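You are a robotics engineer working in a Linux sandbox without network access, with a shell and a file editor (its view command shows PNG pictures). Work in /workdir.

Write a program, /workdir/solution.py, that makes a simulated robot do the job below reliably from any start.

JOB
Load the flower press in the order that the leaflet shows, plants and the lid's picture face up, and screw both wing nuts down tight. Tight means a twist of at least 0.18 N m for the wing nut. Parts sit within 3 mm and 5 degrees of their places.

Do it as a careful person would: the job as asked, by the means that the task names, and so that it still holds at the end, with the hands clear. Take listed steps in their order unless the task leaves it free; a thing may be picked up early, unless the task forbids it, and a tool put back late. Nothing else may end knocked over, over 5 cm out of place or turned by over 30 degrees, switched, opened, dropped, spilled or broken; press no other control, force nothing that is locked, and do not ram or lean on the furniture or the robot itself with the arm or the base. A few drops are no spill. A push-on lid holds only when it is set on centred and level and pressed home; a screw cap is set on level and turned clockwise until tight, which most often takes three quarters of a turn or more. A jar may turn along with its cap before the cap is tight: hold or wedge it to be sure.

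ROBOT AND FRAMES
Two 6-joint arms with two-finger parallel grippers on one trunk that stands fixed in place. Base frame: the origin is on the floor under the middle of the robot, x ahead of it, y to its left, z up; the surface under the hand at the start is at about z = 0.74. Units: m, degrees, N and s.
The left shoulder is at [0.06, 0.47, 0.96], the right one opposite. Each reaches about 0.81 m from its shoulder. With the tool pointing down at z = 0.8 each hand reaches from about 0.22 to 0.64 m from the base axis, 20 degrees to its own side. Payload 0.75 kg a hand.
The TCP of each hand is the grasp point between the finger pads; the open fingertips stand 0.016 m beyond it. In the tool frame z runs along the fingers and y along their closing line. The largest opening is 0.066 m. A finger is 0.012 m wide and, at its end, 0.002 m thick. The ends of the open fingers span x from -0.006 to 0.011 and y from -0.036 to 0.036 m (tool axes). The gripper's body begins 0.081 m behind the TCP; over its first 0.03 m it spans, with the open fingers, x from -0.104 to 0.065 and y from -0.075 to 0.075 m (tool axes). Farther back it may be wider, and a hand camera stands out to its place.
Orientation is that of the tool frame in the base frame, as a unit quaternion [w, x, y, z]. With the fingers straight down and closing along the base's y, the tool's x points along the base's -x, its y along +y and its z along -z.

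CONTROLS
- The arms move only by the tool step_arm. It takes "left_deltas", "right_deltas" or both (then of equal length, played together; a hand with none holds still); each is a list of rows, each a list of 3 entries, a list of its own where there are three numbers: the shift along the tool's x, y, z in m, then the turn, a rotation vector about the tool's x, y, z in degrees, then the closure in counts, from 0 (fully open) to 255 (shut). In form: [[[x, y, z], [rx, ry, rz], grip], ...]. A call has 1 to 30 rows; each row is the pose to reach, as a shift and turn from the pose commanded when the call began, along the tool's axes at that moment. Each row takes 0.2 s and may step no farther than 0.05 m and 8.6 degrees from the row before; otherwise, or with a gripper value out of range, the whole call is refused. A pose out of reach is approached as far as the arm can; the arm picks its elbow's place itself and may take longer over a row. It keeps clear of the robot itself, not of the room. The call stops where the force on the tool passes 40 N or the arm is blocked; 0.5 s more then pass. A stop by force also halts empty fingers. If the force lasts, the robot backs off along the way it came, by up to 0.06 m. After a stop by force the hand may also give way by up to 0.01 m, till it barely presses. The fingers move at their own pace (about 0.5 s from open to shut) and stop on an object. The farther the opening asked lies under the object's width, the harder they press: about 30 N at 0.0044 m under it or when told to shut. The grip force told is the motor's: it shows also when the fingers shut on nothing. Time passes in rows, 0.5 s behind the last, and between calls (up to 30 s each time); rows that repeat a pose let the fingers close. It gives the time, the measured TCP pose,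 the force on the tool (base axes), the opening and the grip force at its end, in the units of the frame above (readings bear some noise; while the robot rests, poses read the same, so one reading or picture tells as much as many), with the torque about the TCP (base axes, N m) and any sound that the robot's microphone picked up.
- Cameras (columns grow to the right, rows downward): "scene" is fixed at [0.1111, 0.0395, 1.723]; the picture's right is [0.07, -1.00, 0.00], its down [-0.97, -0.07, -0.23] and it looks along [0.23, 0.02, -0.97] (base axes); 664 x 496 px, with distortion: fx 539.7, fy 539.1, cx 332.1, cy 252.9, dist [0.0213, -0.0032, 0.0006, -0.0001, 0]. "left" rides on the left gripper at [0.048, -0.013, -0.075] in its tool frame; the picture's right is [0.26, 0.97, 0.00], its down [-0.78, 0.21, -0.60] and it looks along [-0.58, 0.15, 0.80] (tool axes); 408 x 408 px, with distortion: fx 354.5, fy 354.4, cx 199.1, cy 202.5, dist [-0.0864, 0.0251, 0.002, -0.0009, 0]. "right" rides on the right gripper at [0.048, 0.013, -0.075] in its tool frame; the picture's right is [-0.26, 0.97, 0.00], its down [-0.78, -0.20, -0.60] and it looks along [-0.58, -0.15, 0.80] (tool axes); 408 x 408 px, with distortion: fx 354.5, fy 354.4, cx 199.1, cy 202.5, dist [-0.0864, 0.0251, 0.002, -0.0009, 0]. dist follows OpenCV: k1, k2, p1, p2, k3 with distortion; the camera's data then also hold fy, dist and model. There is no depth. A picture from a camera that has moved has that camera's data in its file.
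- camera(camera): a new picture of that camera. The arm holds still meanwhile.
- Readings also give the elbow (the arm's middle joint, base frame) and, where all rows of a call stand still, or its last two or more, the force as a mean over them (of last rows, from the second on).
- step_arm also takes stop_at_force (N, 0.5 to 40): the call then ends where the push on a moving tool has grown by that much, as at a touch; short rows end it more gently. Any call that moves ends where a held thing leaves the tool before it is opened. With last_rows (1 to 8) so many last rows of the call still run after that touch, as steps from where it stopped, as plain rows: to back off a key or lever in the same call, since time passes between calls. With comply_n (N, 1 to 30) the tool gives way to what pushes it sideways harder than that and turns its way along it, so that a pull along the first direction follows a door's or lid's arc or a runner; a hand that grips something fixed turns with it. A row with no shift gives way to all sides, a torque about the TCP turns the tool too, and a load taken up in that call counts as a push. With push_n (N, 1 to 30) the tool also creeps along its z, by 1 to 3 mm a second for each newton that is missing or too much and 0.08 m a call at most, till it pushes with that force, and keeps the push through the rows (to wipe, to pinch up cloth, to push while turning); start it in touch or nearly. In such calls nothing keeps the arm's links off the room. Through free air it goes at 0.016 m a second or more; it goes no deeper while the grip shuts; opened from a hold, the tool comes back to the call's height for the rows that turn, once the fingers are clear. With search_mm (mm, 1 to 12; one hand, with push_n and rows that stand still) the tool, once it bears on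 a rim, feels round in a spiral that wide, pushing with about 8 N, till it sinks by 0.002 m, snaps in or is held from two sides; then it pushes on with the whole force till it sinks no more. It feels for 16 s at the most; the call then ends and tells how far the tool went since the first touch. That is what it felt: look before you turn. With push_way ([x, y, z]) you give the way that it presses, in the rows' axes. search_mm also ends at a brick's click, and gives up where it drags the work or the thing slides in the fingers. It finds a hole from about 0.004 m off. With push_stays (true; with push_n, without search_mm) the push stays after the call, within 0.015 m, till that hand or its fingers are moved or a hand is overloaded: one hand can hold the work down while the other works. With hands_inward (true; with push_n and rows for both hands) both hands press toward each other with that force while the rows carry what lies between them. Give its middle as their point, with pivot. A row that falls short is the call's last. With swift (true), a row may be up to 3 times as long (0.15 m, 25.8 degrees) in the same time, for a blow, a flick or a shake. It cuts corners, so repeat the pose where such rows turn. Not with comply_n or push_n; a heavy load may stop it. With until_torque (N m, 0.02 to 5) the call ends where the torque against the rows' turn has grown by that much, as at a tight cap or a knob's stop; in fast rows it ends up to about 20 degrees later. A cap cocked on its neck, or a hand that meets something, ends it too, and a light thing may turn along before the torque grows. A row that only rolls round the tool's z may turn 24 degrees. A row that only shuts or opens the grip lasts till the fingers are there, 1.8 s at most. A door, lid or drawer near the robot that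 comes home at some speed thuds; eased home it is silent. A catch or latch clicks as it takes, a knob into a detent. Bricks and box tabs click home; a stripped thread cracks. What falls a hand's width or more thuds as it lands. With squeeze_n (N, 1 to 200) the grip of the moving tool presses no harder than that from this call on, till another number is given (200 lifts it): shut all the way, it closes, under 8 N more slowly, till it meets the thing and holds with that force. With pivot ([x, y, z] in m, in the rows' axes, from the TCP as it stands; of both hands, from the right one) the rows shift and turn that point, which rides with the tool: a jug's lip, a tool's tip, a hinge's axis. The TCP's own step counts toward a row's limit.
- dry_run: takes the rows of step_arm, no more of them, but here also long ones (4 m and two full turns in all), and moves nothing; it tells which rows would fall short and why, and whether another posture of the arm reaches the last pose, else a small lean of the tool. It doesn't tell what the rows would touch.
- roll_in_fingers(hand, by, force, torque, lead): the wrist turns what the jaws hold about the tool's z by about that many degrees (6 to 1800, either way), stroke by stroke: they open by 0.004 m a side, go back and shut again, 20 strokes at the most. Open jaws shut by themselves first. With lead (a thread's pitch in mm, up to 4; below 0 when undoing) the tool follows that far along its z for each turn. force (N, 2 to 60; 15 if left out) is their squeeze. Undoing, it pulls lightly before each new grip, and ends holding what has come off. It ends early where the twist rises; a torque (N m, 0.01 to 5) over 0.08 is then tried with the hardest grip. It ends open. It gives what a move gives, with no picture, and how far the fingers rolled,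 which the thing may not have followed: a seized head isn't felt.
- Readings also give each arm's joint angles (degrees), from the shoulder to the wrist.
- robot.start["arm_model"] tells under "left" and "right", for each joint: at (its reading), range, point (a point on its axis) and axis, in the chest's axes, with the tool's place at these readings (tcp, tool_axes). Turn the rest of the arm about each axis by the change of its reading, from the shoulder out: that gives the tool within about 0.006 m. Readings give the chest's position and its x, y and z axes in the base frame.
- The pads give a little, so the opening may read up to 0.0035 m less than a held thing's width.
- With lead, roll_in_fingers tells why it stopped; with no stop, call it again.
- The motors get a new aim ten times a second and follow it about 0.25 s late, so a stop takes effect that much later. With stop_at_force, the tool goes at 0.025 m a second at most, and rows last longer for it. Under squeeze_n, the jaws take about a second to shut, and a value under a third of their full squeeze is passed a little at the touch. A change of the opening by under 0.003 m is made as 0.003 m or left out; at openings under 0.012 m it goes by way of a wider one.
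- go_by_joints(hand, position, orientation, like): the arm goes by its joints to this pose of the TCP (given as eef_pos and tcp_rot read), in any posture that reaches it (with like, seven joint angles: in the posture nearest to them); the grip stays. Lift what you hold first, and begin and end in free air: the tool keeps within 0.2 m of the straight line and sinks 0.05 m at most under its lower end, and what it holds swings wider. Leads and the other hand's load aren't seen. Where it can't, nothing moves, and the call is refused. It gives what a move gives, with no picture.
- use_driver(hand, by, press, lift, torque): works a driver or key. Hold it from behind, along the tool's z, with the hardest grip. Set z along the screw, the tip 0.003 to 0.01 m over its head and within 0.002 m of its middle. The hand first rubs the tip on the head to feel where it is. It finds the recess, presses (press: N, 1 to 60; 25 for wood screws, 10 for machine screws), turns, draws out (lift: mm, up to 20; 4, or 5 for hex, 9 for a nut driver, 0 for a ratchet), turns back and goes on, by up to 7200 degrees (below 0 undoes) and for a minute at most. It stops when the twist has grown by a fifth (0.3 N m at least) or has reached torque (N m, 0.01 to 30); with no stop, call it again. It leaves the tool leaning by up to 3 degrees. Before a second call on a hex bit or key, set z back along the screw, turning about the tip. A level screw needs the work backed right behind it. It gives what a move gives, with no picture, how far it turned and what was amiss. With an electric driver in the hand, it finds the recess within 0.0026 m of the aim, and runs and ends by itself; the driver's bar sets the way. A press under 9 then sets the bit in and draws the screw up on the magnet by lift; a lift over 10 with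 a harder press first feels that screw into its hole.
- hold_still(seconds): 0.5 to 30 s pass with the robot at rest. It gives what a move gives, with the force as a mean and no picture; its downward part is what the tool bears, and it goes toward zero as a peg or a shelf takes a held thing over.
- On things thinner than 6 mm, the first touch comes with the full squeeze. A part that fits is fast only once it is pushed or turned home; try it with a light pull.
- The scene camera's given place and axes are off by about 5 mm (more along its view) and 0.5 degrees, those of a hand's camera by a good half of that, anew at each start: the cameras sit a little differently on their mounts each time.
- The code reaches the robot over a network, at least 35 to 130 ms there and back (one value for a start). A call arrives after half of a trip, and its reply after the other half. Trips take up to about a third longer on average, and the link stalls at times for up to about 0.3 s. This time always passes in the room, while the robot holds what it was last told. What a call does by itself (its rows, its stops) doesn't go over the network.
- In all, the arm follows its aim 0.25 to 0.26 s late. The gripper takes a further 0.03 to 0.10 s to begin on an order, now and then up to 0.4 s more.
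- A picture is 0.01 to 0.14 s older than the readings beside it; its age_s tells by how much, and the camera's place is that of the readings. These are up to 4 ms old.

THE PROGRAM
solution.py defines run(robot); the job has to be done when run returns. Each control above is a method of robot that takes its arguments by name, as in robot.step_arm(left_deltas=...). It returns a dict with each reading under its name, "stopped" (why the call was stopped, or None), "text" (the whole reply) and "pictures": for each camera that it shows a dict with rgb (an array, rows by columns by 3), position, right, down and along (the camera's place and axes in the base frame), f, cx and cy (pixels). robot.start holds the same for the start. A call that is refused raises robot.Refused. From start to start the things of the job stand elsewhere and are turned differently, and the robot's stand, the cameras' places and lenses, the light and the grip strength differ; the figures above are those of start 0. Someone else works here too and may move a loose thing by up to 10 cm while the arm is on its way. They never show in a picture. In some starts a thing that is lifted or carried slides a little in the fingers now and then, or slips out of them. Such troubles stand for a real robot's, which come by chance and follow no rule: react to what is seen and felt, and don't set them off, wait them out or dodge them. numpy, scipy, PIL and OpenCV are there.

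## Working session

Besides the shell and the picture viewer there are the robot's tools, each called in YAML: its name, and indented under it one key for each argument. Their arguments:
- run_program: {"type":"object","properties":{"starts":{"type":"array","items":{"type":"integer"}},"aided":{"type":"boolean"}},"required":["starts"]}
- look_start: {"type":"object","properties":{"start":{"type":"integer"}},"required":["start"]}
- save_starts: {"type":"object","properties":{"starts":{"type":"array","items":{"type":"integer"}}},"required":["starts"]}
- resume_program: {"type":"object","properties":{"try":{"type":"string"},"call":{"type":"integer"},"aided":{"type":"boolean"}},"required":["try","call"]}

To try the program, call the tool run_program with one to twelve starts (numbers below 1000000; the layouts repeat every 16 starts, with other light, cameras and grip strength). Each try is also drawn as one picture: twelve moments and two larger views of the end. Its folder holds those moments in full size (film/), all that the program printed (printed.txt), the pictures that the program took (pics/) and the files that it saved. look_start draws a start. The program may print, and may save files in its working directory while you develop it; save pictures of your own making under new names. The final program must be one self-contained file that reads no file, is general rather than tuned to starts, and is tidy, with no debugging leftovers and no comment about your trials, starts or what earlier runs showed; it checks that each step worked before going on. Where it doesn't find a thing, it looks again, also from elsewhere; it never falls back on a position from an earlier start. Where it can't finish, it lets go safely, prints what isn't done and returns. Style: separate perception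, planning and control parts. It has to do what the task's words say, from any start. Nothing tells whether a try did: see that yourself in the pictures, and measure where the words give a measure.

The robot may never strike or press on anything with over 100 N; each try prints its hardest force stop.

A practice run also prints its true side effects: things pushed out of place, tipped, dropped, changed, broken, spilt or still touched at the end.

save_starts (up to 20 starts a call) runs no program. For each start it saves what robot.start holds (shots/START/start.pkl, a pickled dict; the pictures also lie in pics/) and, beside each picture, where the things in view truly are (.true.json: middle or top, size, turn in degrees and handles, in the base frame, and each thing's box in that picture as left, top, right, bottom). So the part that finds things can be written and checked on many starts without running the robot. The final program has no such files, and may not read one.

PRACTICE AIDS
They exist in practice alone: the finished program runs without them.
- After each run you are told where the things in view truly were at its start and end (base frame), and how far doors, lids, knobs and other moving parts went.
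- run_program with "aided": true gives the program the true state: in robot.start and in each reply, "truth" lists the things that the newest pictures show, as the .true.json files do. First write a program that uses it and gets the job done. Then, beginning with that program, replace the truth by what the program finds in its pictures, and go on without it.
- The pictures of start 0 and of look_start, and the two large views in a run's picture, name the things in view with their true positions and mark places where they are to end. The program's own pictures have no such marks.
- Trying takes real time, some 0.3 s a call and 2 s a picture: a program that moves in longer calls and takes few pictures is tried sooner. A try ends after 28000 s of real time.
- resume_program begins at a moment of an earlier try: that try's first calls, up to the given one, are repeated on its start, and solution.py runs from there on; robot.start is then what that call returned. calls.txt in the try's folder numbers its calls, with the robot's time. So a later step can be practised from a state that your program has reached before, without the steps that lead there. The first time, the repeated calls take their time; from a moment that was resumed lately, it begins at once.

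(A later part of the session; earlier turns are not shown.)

```bash
cd /workdir; for f in x3 x5 x4 x6 x7 q3 q2 mont; do echo "#### $f"; cat dev/$f.py; done
```

```text
#### x3

def tnut(near):
    T=truth('wing nut')
    if not T: print('   no nut in truth');return
    t=min(T,key=lambda t:np.linalg.norm(np.array(t['centre'])-near));print('   TRUE nut',np.array(t['centre'])*1000,t['yaw'],t['tilt'],t['foot_top_z']);return t
def inspect(rig,s,spot,nut=None):
    sc=rig.scene;P=[];first=None
    for i in range(2):
        like=None if first is None else (lambda c:-.3*abs(np.arccos(np.clip(c[:3,2]@first[:3,2],-1,1))-.8))
        q=viewpoint(Room(sc,s),spot+ring(.02,8),(.17,.21,.26),(45,60,75),like);rig.arms[s].travel(q)
        v=rig.view(s);sc.register(v,without=[nut]);first=v.camera.pose()
        P.append(Silhouette(frozen(v),spot,[p for o,p in sc.screens() if o is None or o is not nut]))
    pose,m=search_nut(P,spot,sc.rng)
    if nut: nut.put(pose,spread(1.2,4))
    else: nut=sc.add('nut',pose,spread(1.2,4))
    rig.look(s);N=nut.pose();print('nut match %.2f'%m,apply(N,NUT.middle)/MM,'tilt',slant(N)/DEG,'low',apply(N,NUT.corners)[:,2].min()/MM);tnut(spot)
    return nut
def take_nut(rig,n,G,squeeze):
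    sc=rig.scene;s=G.side;a=rig.arms[s];h=a.hand;g=G.tool
    a.travel(h.posture(raised(n.pose()@g,.04),-1));a.set_gap(G.width+LEEWAY); n.loosen(spread(.7,1)); rig.look(s)
    a.move(raised(n.pose()@g,.015)); rig.look(s)
    a.move(raised(n.pose()@g,.005),.003);a.move(n.pose()@g,.002); rig.look(s); print('grasp err',md(twist_to(h.pose(),n.pose()@g)),rig.reply[s+'_ft_force'])
    a.set_gap(0,squeeze); print('gap',h.gap,rig.reply[s+'_grasp_force'])
    n.put(n.pose(),spread(2,6),h)
    rig.look(s); a.move(raised(h.pose(),.04)); n.loosen(spread(.7,2)); rig.look(s); print('in hand',md(twist_to(n.local(),inverse(g))),h.gap);tnut(h.pose()[:3,3])
#### x5
@resumed('/workdir/runs/019_start6/stacked.pkl')
def run(rig):
    sc=rig.scene;DBG['calls']=231;s='left';a=rig.arms[s];h=a.hand
    rig.view('scene');spot=np.array([.514,.338,.753])
    n=inspect(rig,s,spot)
    for k in range(3):
        if slant(n.pose())<.2: break
        G=plan_nut_move(sc,n);print('plan',G.side,slant(n.pose()@G.tool@DOWN)/DEG,slant(G.goal@G.tool@DOWN)/DEG,slant(G.goal)/DEG,G.goal[:3,3])
        take_nut(rig,n,G,15)
        T=G.goal@G.tool;low=apply(T@n.local(),NUT.corners)[:,2].min()-apply(G.goal,NUT.corners)[:,2].min();T=raised(T,max(-low,0)+.001)
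        a.travel(h.posture(raised(T,.04),-1));rig.look(s);a.move(raised(T,.008));a.move(T,.002);rig.look(s);tnut(T[:3,3]);print(md(twist_to(h.pose(),T)),rig.reply[s+'_ft_force'])
        a.set_gap(.056);n.put(G.goal,spread(3,10));a.move(raised(h.pose(),.04));a.set_gap(OPEN_GAP)
        inspect(rig,s,apply(G.goal,NUT.middle),n)
    save_state(rig,'upright')
#### x4
@resumed('/workdir/runs/023_start6/upright.pkl')
def run(rig):
    sc=rig.scene;DBG['calls']=268;s='left';o='right';a=rig.arms[s];h=a.hand;n=sc.loose[-1]
    N=n.pose();n.put(shift(*N[:2,3],BOARD_Z)@turn(z=heading(N)),spread((1,1,.2),(.3,.3,2)))
    gs=wing_grips(Room(sc,s,ignore=[n]),n.pose(),[0]);c,g,w=min(gs,key=lambda g:g[0]);print(g[:3,3])
    take_nut(rig,n,Grip(s,g,None,w),20)
    if h.gap<.03: return
    tip=lambda: apply(sc.base.pose(),HOLES[0])+[0,0,BOLT_Z-BASE_Z]
    opts=[(y,h.posture(frame(origin=tip())@turn(z=y*DEG)@inverse(n.local()))) for y in range(0,360,30)]
    print([(y,int(q[5]/DEG)) for y,q in opts if q is not None])
    y=min([(y,q) for y,q in opts if q is not None],key=lambda e:abs(e[1][5]-130*DEG))[0]
    hover=lambda dz: frame(origin=tip()+dz*UP)@turn(z=y*DEG)@inverse(n.local())
    a.travel(h.posture(hover(.02)));rig.look(s)
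    rig.arms[o].travel(viewpoint(Room(sc,o),tip()+np.r_[ring(.02,8,.03),ring(.02,8,0)],(.2,.25,.3,.36),(25,35,45)))
    rig.look(o);a.move(hover(.007))
    def err(): return (n.pose()[:3,3]-tip())/MM,slant(n.pose())/DEG
    for it in range(3):
        rig.look(o);rig.look(s);print(' seen',*err())
        if it and abs(err()[0][:2]).max()<.4: break
        a.home_in(hover(.003),n.local()[None,:3,3]);print(' homed',*err())
    tnut(tip());save_state(rig,'hover')
    def rep(tag):
        r=rig.reply;print(tag,*err(),'roll %.0f'%(h.q[5]/DEG),'F',r[s+'_ft_force'],'T',r[s+'_ft_torque'],'gap',h.gap,[l for l in r['text'].split('\n') if 'sound' in l.lower() or 'hear' in l.lower()]);rig.look(o);tnut(tip());tshow('flower press base')
    for i in range(3): a.slide(np.array([0,0,-.003]),.0015);rep('down')
    for i in range(3):
        a.play([a.command@turn(z=k*7.5*DEG) for k in range(1,11)]);rep('turn')
    a.set_gap(.056);n.put(n.pose(),spread(1,3));rep('open');a.move(raised(h.pose(),.03));rep('up');save_state(rig,'on')
#### x6
def swing(a,pivot,angle,rate,to=None,**opt):
    h=a.hand;start=h.pose();to=pivot if to is None else to;n=int(abs(angle)/rate)+1
    path=[h.posture(frame(origin=pivot+(to-pivot)*k/n)@turn(z=-angle*k/n)@frame(origin=-pivot)@start,-1) for k in range(1,n+1)]
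    poses,before,way=[],h.q,np.zeros(6)
    for q in path:
        way=np.clip(way+(q-before)/(.02*DEG),-1,1);poses.append(a.kinematics.forward(q+a._lead(q,way)));before=q
    try: a.play(poses,**opt)
    except Trouble as e: return str(e)
@resumed('/workdir/runs/024_start6/on.pkl')
def run(rig):
    sc=rig.scene;DBG['calls']=312;s='left';o='right';a=rig.arms[s];h=a.hand;n=sc.loose[-1]
    for p in sc.stack: p.put(p.pose(),spread((1,1,.2),(.1,.1,.5)),sc.base)
    sc.base.loosen(spread((2,2,0),(0,0,1)));n.put(sc.base.pose()@shift(-.076,0,.032)@turn(z=heading(n.pose())-heading(sc.base.pose())),spread((.3,.3,1),(.5,.5,3)),sc.base);rig.look(o);rig.look(s);rig.look(o)
    c=n.pose()[:3,3].copy()
    def grip():
        N=n.pose();opts=[shift(*N[:2,3],N[2,3]+.005)@turn(z=heading(N)+np.pi/2+k*np.pi)@DOWN@frame(origin=-FINGERTIP) for k in (0,1)]
        return max(opts,key=lambda T:(lambda q:-9 if q is None else q[5])(h.posture(T)))
    a.set_gap(.056);a.travel(h.posture(raised(grip(),.025)));a.move(raised(grip(),.005));rig.look(s);a.move(grip());rig.look(s)
    def rep(tag,look=True):
        r=rig.reply;print(tag,'roll %.1f'%(h.q[5]/DEG),'xyz',(apply(h.pose(),FINGERTIP)-c)/MM,'F',r[s+'_ft_force'],'Tz',r[s+'_ft_torque'][2],'gap',h.gap,r['stopped'] or '',*[l for l in r['text'].split('\n') if 'sound' in l.lower() or 'hear' in l.lower()])
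        if look:
            rig.view(o);t=min(truth('wing nut'),key=lambda t:np.linalg.norm(t['centre']-c));b=truth('flower press base')[0];print('      true',t['centre'],t['yaw'],t['foot_top_z'],b['centre'],b['yaw'])
    for k in range(14):
        e=twist_to(grip(),h.pose());print('  off',md(e),'nut z %.1f'%(n.pose()[2,3]/MM))
        for j in range(3):
            if np.linalg.norm(e[:3])<.0015 and abs(e[5])<3*DEG: break
            a.move(grip(),.002);e=twist_to(grip(),h.pose())
        a.set_gap(0,15);g0=h.gap;q0=h.q[5];N=n.pose();Hp=h.pose()
        if g0<.03: return
        P=apply(Hp,FINGERTIP)
        st=swing(a,P,q0+90*DEG,4*DEG,np.r_[c[:2],P[2]-.0004],until_torque=.1);rep('turn %d g0 %.4f'%(k,g0))
        if st: break
        M=h.pose()@inverse(Hp)@N
        a.set_gap(.056)
        n.put(sc.base.pose()@shift(-.076,0,n.local()[2,3]-.0004)@turn(z=heading(M)-heading(sc.base.pose())),spread((.3,.3,.5),(.5,.5,3)),sc.base)
        sc.base.loosen(spread((2,2,0),(0,0,1.5)));rig.look(s)
        swing(a,apply(h.pose(),FINGERTIP),-np.pi,7*DEG,apply(grip(),FINGERTIP));rig.look(s)
    save_state(rig,'snug')
#### x7
@resumed('/workdir/runs/026_start6/snug.pkl')
def run(rig):
    sc=rig.scene;DBG['calls']=410;s='left';o='right';a=rig.arms[s];h=a.hand;n=sc.loose[-1];c=n.pose()[:3,3].copy()
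    def rep(tag,look=True):
        r=rig.reply;txt='%s roll %.1f cmd %.1f'%(tag,h.q[5]/DEG,a.kinematics.posture(a.command)[5]/DEG)+' F %s Tz %.2f gap %.1f '%(r[s+'_ft_force'],r[s+'_ft_torque'][2],h.gap*1000)+(r['stopped'] or '')+' '.join([l for l in r['text'].split('\n') if 'sound' in l.lower() or 'hear' in l.lower()])
        if look:
            rig.view(o);t=min(truth('wing nut'),key=lambda t:np.linalg.norm(t['centre']-c));b=truth('flower press base')[0];txt+=' | %s %s %s %s'%(t['yaw'],t['foot_top_z'][0],b['centre'][:2],b['yaw'])
        print(txt)
    a.set_gap(0,200);rep('shut');a.slide(np.array([0,0,-.007]));rep('press')
    for k in range(30):
        a.send([a.command@turn(z=(8 if k<4 else 4)*DEG)]*3);rep('%d'%k,k%4==3)

#### q3
exec(open('/workdir/dev/env.py').read())
def report(sc,T):
    b=[t for t in T if t['name']=='flower press base'][0];C=shift(*b['centre'][:2],BASE_Z)@turn(z=-np.pi/2)@inverse(sc.kit());out=[]
    for t in T:
        k=KIND.get(t['name'],'nut' if t['name']=='wing nut' else None)
        if not k: continue
        c=lambda p:apply(C@p.pose(),NUT.middle if k=='nut' else (0,0,-p.shape.thickness/2))
        P=sorted(sc.loose(k),key=lambda p:np.linalg.norm(c(p)-t['centre']))
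        if not P or np.linalg.norm(c(P[0])-t['centre'])>.04: out.append('%s MISSING'%k);continue
        p=P[0];e=(c(p)-t['centre'])/MM;dy=wrapped(heading(C@p.pose())-t['yaw']*DEG,np.pi if k in('lid','card') else 2*np.pi)/DEG;dt=slant(p.pose())/DEG-t['tilt']
        if k=='nut': dy=0
        if abs(e).max()>(4 if k=='nut' else 2) or abs(dy)>1.5 or abs(dt)>(15 if k=='nut' else 2): out.append('%s %s y%.1f t%.1f/%d'%(k,e.round(1),dy,dt,t['tilt']))
    return '%d | '%len(sc.pieces)+'; '.join(out)
if __name__=='__main__':
  for s in STARTS[int(sys.argv[1])::2]:
    st,L=data(s);sc=Scene(st);T=things_of(L[0]['truth']);S=[];t0=time.time();R=[]
    for l in L:
        if l['tag'] not in('scene','over','observe'): continue
        for h in SIDES: sc.hands[h].moved_to(l['q'][h],l['gap'][h])
        v=View(l['pic'],sc.cameras[l['cam']])
        if l['cam']=='scene':
            assert sc.find_kit(v);sc.find_plates([sc.sight(v)]);print(s,'first',report(sc,T).replace('; nut MISSING',''))
        f=sc.register(v);R.append('%s %.2f'%(l['cam'][0],f.share()[0]) if f else l['cam'][0]+' FAIL')
        if f: S.append(sc.sight(v))
    t1=time.time();sc.find_plates(S);t2=time.time();sc.find_nuts(S);print(s,'    ALL',R,report(sc,T),'%.0f %.0f %.0f s'%(t1-t0,t2-t1,time.time()-t2))
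#### q2
exec(open('/workdir/dev/env.py').read())
import json
for s in range(int(sys.argv[1]),60,2):
    st=pickle.load(open(f'/workdir/shots/{s}/start.pkl','rb'));T=things_of(json.load(open(f'/workdir/shots/{s}/pics/000_scene.true.json')))
    sc=Scene(st);t0=time.time();v=View(st['pictures']['scene'],sc.cameras['scene']);S=[Sight(v,[p for o,p in sc.screens()])]
    area=grid((.1,.9),(-.5,.7),.005,BASE_Z)
    P=scan(S,PATTERNS['kit'],area,np.radians(np.arange(-135,-44,3)),2);r2=rating(S,PATTERNS['kit'],np.array(P))
    K,r=seek(S,PATTERNS['kit'],P[0],spread((4,4,0),(0,0,1.5)),sc.rng)
    b=[t for t in T if t['name']=='flower press base'][0]
    print(s,(K[:2,3]-b['centre'][:2])/MM,'%.1f'%(heading(K)/DEG+90),'%.2f'%r,r2,'%.1fs'%(time.time()-t0))
#### mont
import sys,glob,cv2,numpy as np,os
def mont(files,out,cols=4,scale=1.0):
    ims=[]
    for f in files:
        im=cv2.imread(f)
        im=cv2.resize(im,None,fx=scale,fy=scale,interpolation=cv2.INTER_CUBIC if scale>1 else cv2.INTER_AREA)
        cv2.putText(im,os.path.basename(f)[:-4],(4,16),0,0.5,(0,255,255),1)
        ims.append(im)
    H=max(i.shape[0] for i in ims);W=max(i.shape[1] for i in ims)
    rows=(len(ims)+cols-1)//cols
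    M=np.zeros((rows*H,cols*W,3),np.uint8)
    for k,i in enumerate(ims):
        M[k//cols*H:k//cols*H+i.shape[0],k%cols*W:k%cols*W+i.shape[1]]=i
    cv2.imwrite(out,M)
if __name__=='__main__':
    mont(sys.argv[3:],'/workdir/view/m.png',int(sys.argv[1]),float(sys.argv[2]))
```

View /workdir/start0/pics/000_scene.png

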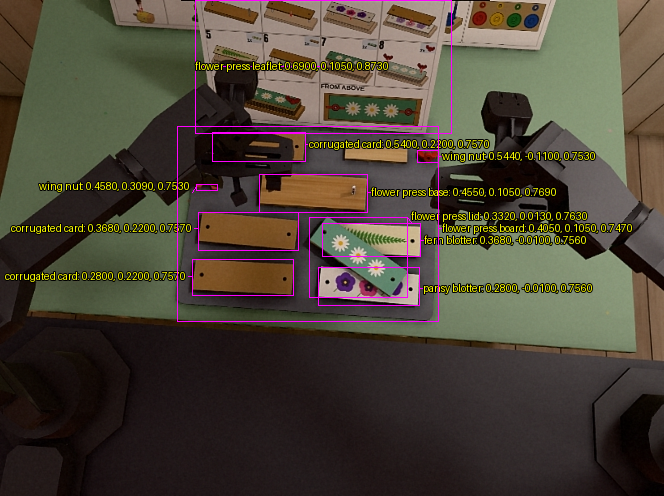

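```bash
cd /workdir; cat runs/026_start6/printed.txt | cut -c1-170 | tail -36; echo; cat runs/028_start6/printed.txt | cut -c1-150; cat dev/n1.py; ls runs/028_start6
```

```text
  off [-0.75  0.79 -1.13  0.24  0.03 -0.12] nut z 791.0
turn 0 g0 0.0389 roll -89.3 xyz [-0.71  1.93  3.15] F [2.3, -0.9, -0.5] Tz 0.05 gap 0.0389 
      true [0.502, 0.285, 0.8] 156.0 [0.79, 0.811] [0.501, 0.209, 0.769] -91.0
  off [-1.12 -0.36 -0.27 -0.03  0.65  1.52] nut z 790.5
turn 1 g0 0.0389 roll -89.0 xyz [0.29 2.23 4.33] F [3.0, -1.3, -0.6] Tz 0.07 gap 0.0389 
      true [0.503, 0.285, 0.8] -23.0 [0.789, 0.81] [0.501, 0.209, 0.769] -92.0
  off [-0.21  0.13  0.36 -0.06  0.32  1.81] nut z 789.9
turn 2 g0 0.0389 roll -89.2 xyz [-0.62  2.38  3.48] F [4.2, -1.7, 0.2] Tz 0.03 gap 0.0389 
      true [0.502, 0.285, 0.799] 158.0 [0.789, 0.81] [0.5, 0.209, 0.769] -92.0
  off [-0.33  0.75  0.36 -0.03  0.41  2.24] nut z 789.5
turn 3 g0 0.0389 roll -89.1 xyz [0.23 2.57 2.87] F [3.9, -0.6, -0.1] Tz 0.05 gap 0.0388 
      true [0.503, 0.284, 0.799] -22.0 [0.788, 0.809] [0.497, 0.209, 0.769] -94.0
  off [-1.27  0.77 -0.19  0.02  0.69  2.54] nut z 788.8
turn 4 g0 0.0388 roll -89.2 xyz [0.54 2.42 3.03] F [3.2, -0.5, 0.7] Tz 0.04 gap 0.0388 
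      true [0.503, 0.284, 0.798] 158.0 [0.788, 0.809] [0.496, 0.209, 0.769] -95.0
  off [-0.74  0.29  0.69 -0.08  0.57  2.66] nut z 788.2
turn 5 g0 0.0389 roll -89.5 xyz [-0.31  2.34  0.8 ] F [3.3, -1.5, -0.3] Tz 0.05 gap 0.0389 
      true [0.502, 0.285, 0.798] -22.0 [0.787, 0.808] [0.495, 0.209, 0.769] -96.0
  off [-0.48 -0.3  -0.12 -0.43  0.12  3.45] nut z 787.8
turn 6 g0 0.0389 roll -88.3 xyz [0.74 3.73 1.42] F [3.6, -0.5, 0.6] Tz 0.08 gap 0.0389 
      true [0.503, 0.286, 0.797] 157.0 [0.787, 0.808] [0.494, 0.211, 0.769] -97.0
  off [-0.65  0.58  0.25  0.26  0.08  0.6 ] nut z 787.3
turn 7 g0 0.0389 roll -87.5 xyz [0.57 4.4  0.78] F [2.5, -0.6, 0.8] Tz 0.04 gap 0.0389 
      true [0.503, 0.287, 0.797] -23.0 [0.786, 0.808] [0.493, 0.211, 0.769] -98.0
  off [-0.35 -0.29  0.58  0.45 -0.02  1.41] nut z 787.1
turn 8 g0 0.0389 roll -87.4 xyz [1.26 3.89 0.76] F [4.0, -0.3, -0.1] Tz 0.07 gap 0.0389 
      true [0.504, 0.287, 0.796] 158.0 [0.786, 0.807] [0.493, 0.212, 0.769] -99.0
  off [-1.34 -0.7  -0.67  0.6   0.13  1.41] nut z 786.4
turn 9 g0 0.0389 roll 65.6 xyz [2.53 4.52 0.36] F [0.9, -0.3, -0.4] Tz -0.13 gap 0.0389 stopped in row 8 (left hand): the torque grew by the amount asked; the commanded p
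      true [0.504, 0.287, 0.796] 131.0 [0.786, 0.807] [0.487, 0.212, 0.769] -103.0
STATE snug at call 410

shut roll 65.7 cmd 65.6 F [-0.4, 0.7, -0.5] Tz -0.08 gap 38.4  | 132.0 0.786 [0.487, 0.212] -103.0
press roll 65.7 cmd 65.6 F [-1.4, 1.4, 5.8] Tz -0.06 gap 38.4  | 132.0 0.786 [0.488, 0.212] -103.0
0 roll 59.3 cmd 57.6 F [-1.0, -1.3, 5.8] Tz 0.18 gap 38.4 
1 roll 50.9 cmd 49.6 F [-1.3, -0.8, 6.0] Tz 0.24 gap 38.4 
2 roll 43.1 cmd 41.6 F [0.7, -0.4, 5.6] Tz 0.30 gap 38.4 
3 roll 35.4 cmd 33.6 F [-0.8, -0.8, 4.2] Tz 0.41 gap 38.4  | 101.0 0.786 [0.487, 0.212] -104.0
4 roll 31.5 cmd 29.6 F [-0.4, -0.9, 2.7] Tz 0.45 gap 38.4 
5 roll 27.7 cmd 25.6 F [-0.9, 0.1, 1.1] Tz 0.48 gap 38.4 
6 roll 23.5 cmd 21.6 F [0.7, -2.1, 3.1] Tz 0.51 gap 38.4 
7 roll 19.7 cmd 17.6 F [-0.1, -1.9, 4.2] Tz 0.56 gap 38.4  | 87.0 0.786 [0.487, 0.213] -104.0
8 roll 15.8 cmd 13.6 F [0.1, -1.4, 3.6] Tz 0.55 gap 38.4 
9 roll 11.8 cmd 9.6 F [0.0, -1.9, 3.6] Tz 0.55 gap 38.4 
10 roll 7.6 cmd 5.6 F [-0.4, -0.6, 3.9] Tz 0.43 gap 38.4 
11 roll 3.4 cmd 1.6 F [0.4, -1.2, 4.9] Tz 0.37 gap 38.4  | 79.0 0.786 [0.488, 0.214] -105.0
12 roll -0.9 cmd -2.4 F [0.8, -0.8, 3.5] Tz 0.31 gap 38.2 
13 roll -5.2 cmd -6.4 F [0.3, 0.5, 3.4] Tz 0.08 gap 37.7 
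14 roll -8.8 cmd -10.4 F [0.6, -1.9, 3.9] Tz 0.26 gap 37.2 
15 roll -12.8 cmd -14.4 F [0.9, -1.7, 4.7] Tz 0.26 gap 36.0  | 79.0 0.786 [0.489, 0.215] -105.0
16 roll -16.3 cmd -18.4 F [0.3, -2.2, 3.0] Tz 0.55 gap 35.9 
17 roll -21.2 cmd -21.2 F [-0.5, 0.5, 2.1] Tz -0.01 gap 13.3 stopped in row 3 (left hand): the held thing left the tool; the commanded pose is now the
18 roll -24.6 cmd -25.2 F [-0.4, -0.1, -0.4] Tz 0.12 gap 13.3 
19 roll -28.8 cmd -29.2 F [-1.3, 0.3, -1.6] Tz 0.14 gap 13.3  | 105.0 0.786 [0.497, 0.216] -98.0
20 roll -32.9 cmd -33.1 F [0.1, -0.1, -1.1] Tz 0.14 gap 13.3 
21 roll -36.5 cmd -37.1 F [-1.0, 0.4, -2.0] Tz 0.24 gap 13.3 
22 roll -40.4 cmd -41.1 F [0.0, -0.9, -0.2] Tz 0.25 gap 13.4 
23 roll -44.2 cmd -45.1 F [2.5, -1.7, 1.1] Tz 0.19 gap 13.6  | 97.0 0.786 [0.49, 0.218] -106.0
24 roll -48.0 cmd -49.1 F [-0.5, -1.1, -0.4] Tz 0.28 gap 13.8 
25 roll -52.6 cmd -53.1 F [1.1, -0.7, 2.1] Tz 0.24 gap 13.9 
26 roll -56.0 cmd -57.1 F [-0.4, -1.2, 0.8] Tz 0.24 gap 13.9 
27 roll -60.8 cmd -61.1 F [1.2, 0.0, 2.2] Tz 0.19 gap 13.9  | 96.0 0.786 [0.49, 0.218] -106.0
28 roll -64.3 cmd -65.1 F [-0.2, 0.3, -0.2] Tz 0.15 gap 13.9 
29 roll -68.5 cmd -69.1 F [-0.8, 0.0, 0.1] Tz 0.10 gap 13.9 
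from env import *
import json
def layout(s):
    st=pickle.load(open(f'/workdir/shots/{s}/start.pkl','rb'));T=json.load(open(f'/workdir/shots/{s}/pics/000_scene.true.json'))['things']
    sc=Scene(st);b=[t for t in T if t['name']=='flower press base'][0];sc.set_kit(shift(*b['centre'][:2],BASE_Z)@turn(z=-np.pi/2));return sc,T
def stacked(s):
    sc,T=layout(s);top=0
    for k in LEAFLET_ORDER:
        top+=PLATES[k].thickness;sc.stack.append(sc.add(k,sc.kit@shift(z=top),spread(1,1)))
    return sc,[t for t in T if t['name']=='wing nut']
if __name__=='__main__':
  for s,N in pickle.load(open('nutposes.pkl','rb'))[:-2]:
    sc,_=stacked(s);r=Room(sc,'left');c=apply(N,NUT.corners);N=raised(N,(r.floor(c)-c[:,2]).max() if abs((r.floor(c)-c[:,2]).max())<.002 else 0)
    n=sc.add('nut',N,spread(1,1));out='%d tilt %d:'%(s,slant(N)/DEG);t0=time.time()
    for k in range(3):
        g=plan_nut_move(sc,n)
        if g is None: out+=' NONE';break
        out+=' | %s w%d m%.1f pick %d place %d rest %d z%.3f'%(g.side[0],g.width*1000,pad_margin(apply(inverse(g.tool),NUT.TIPS)).min()*1000,slant(n.pose()@g.tool@DOWN)/DEG,slant(g.goal@g.tool@DOWN)/DEG,slant(g.goal)/DEG,g.goal[2,3])
        if slant(g.goal)<.6: break
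        n.put(resting_on(np.r_[apply(g.goal,NUT.middle)[:2],apply(g.goal,NUT.corners)[:,2].min()],frame(g.goal[:3,:3])@turn(x=np.sign(g.goal[2,1])*6*DEG)@turn(z=11*DEG)),spread(1,1))
    print(out,'%.1fs'%(time.time()-t0))
calls.txt
film
film.png
moves.txt
pics
printed.txt
solution.py
```

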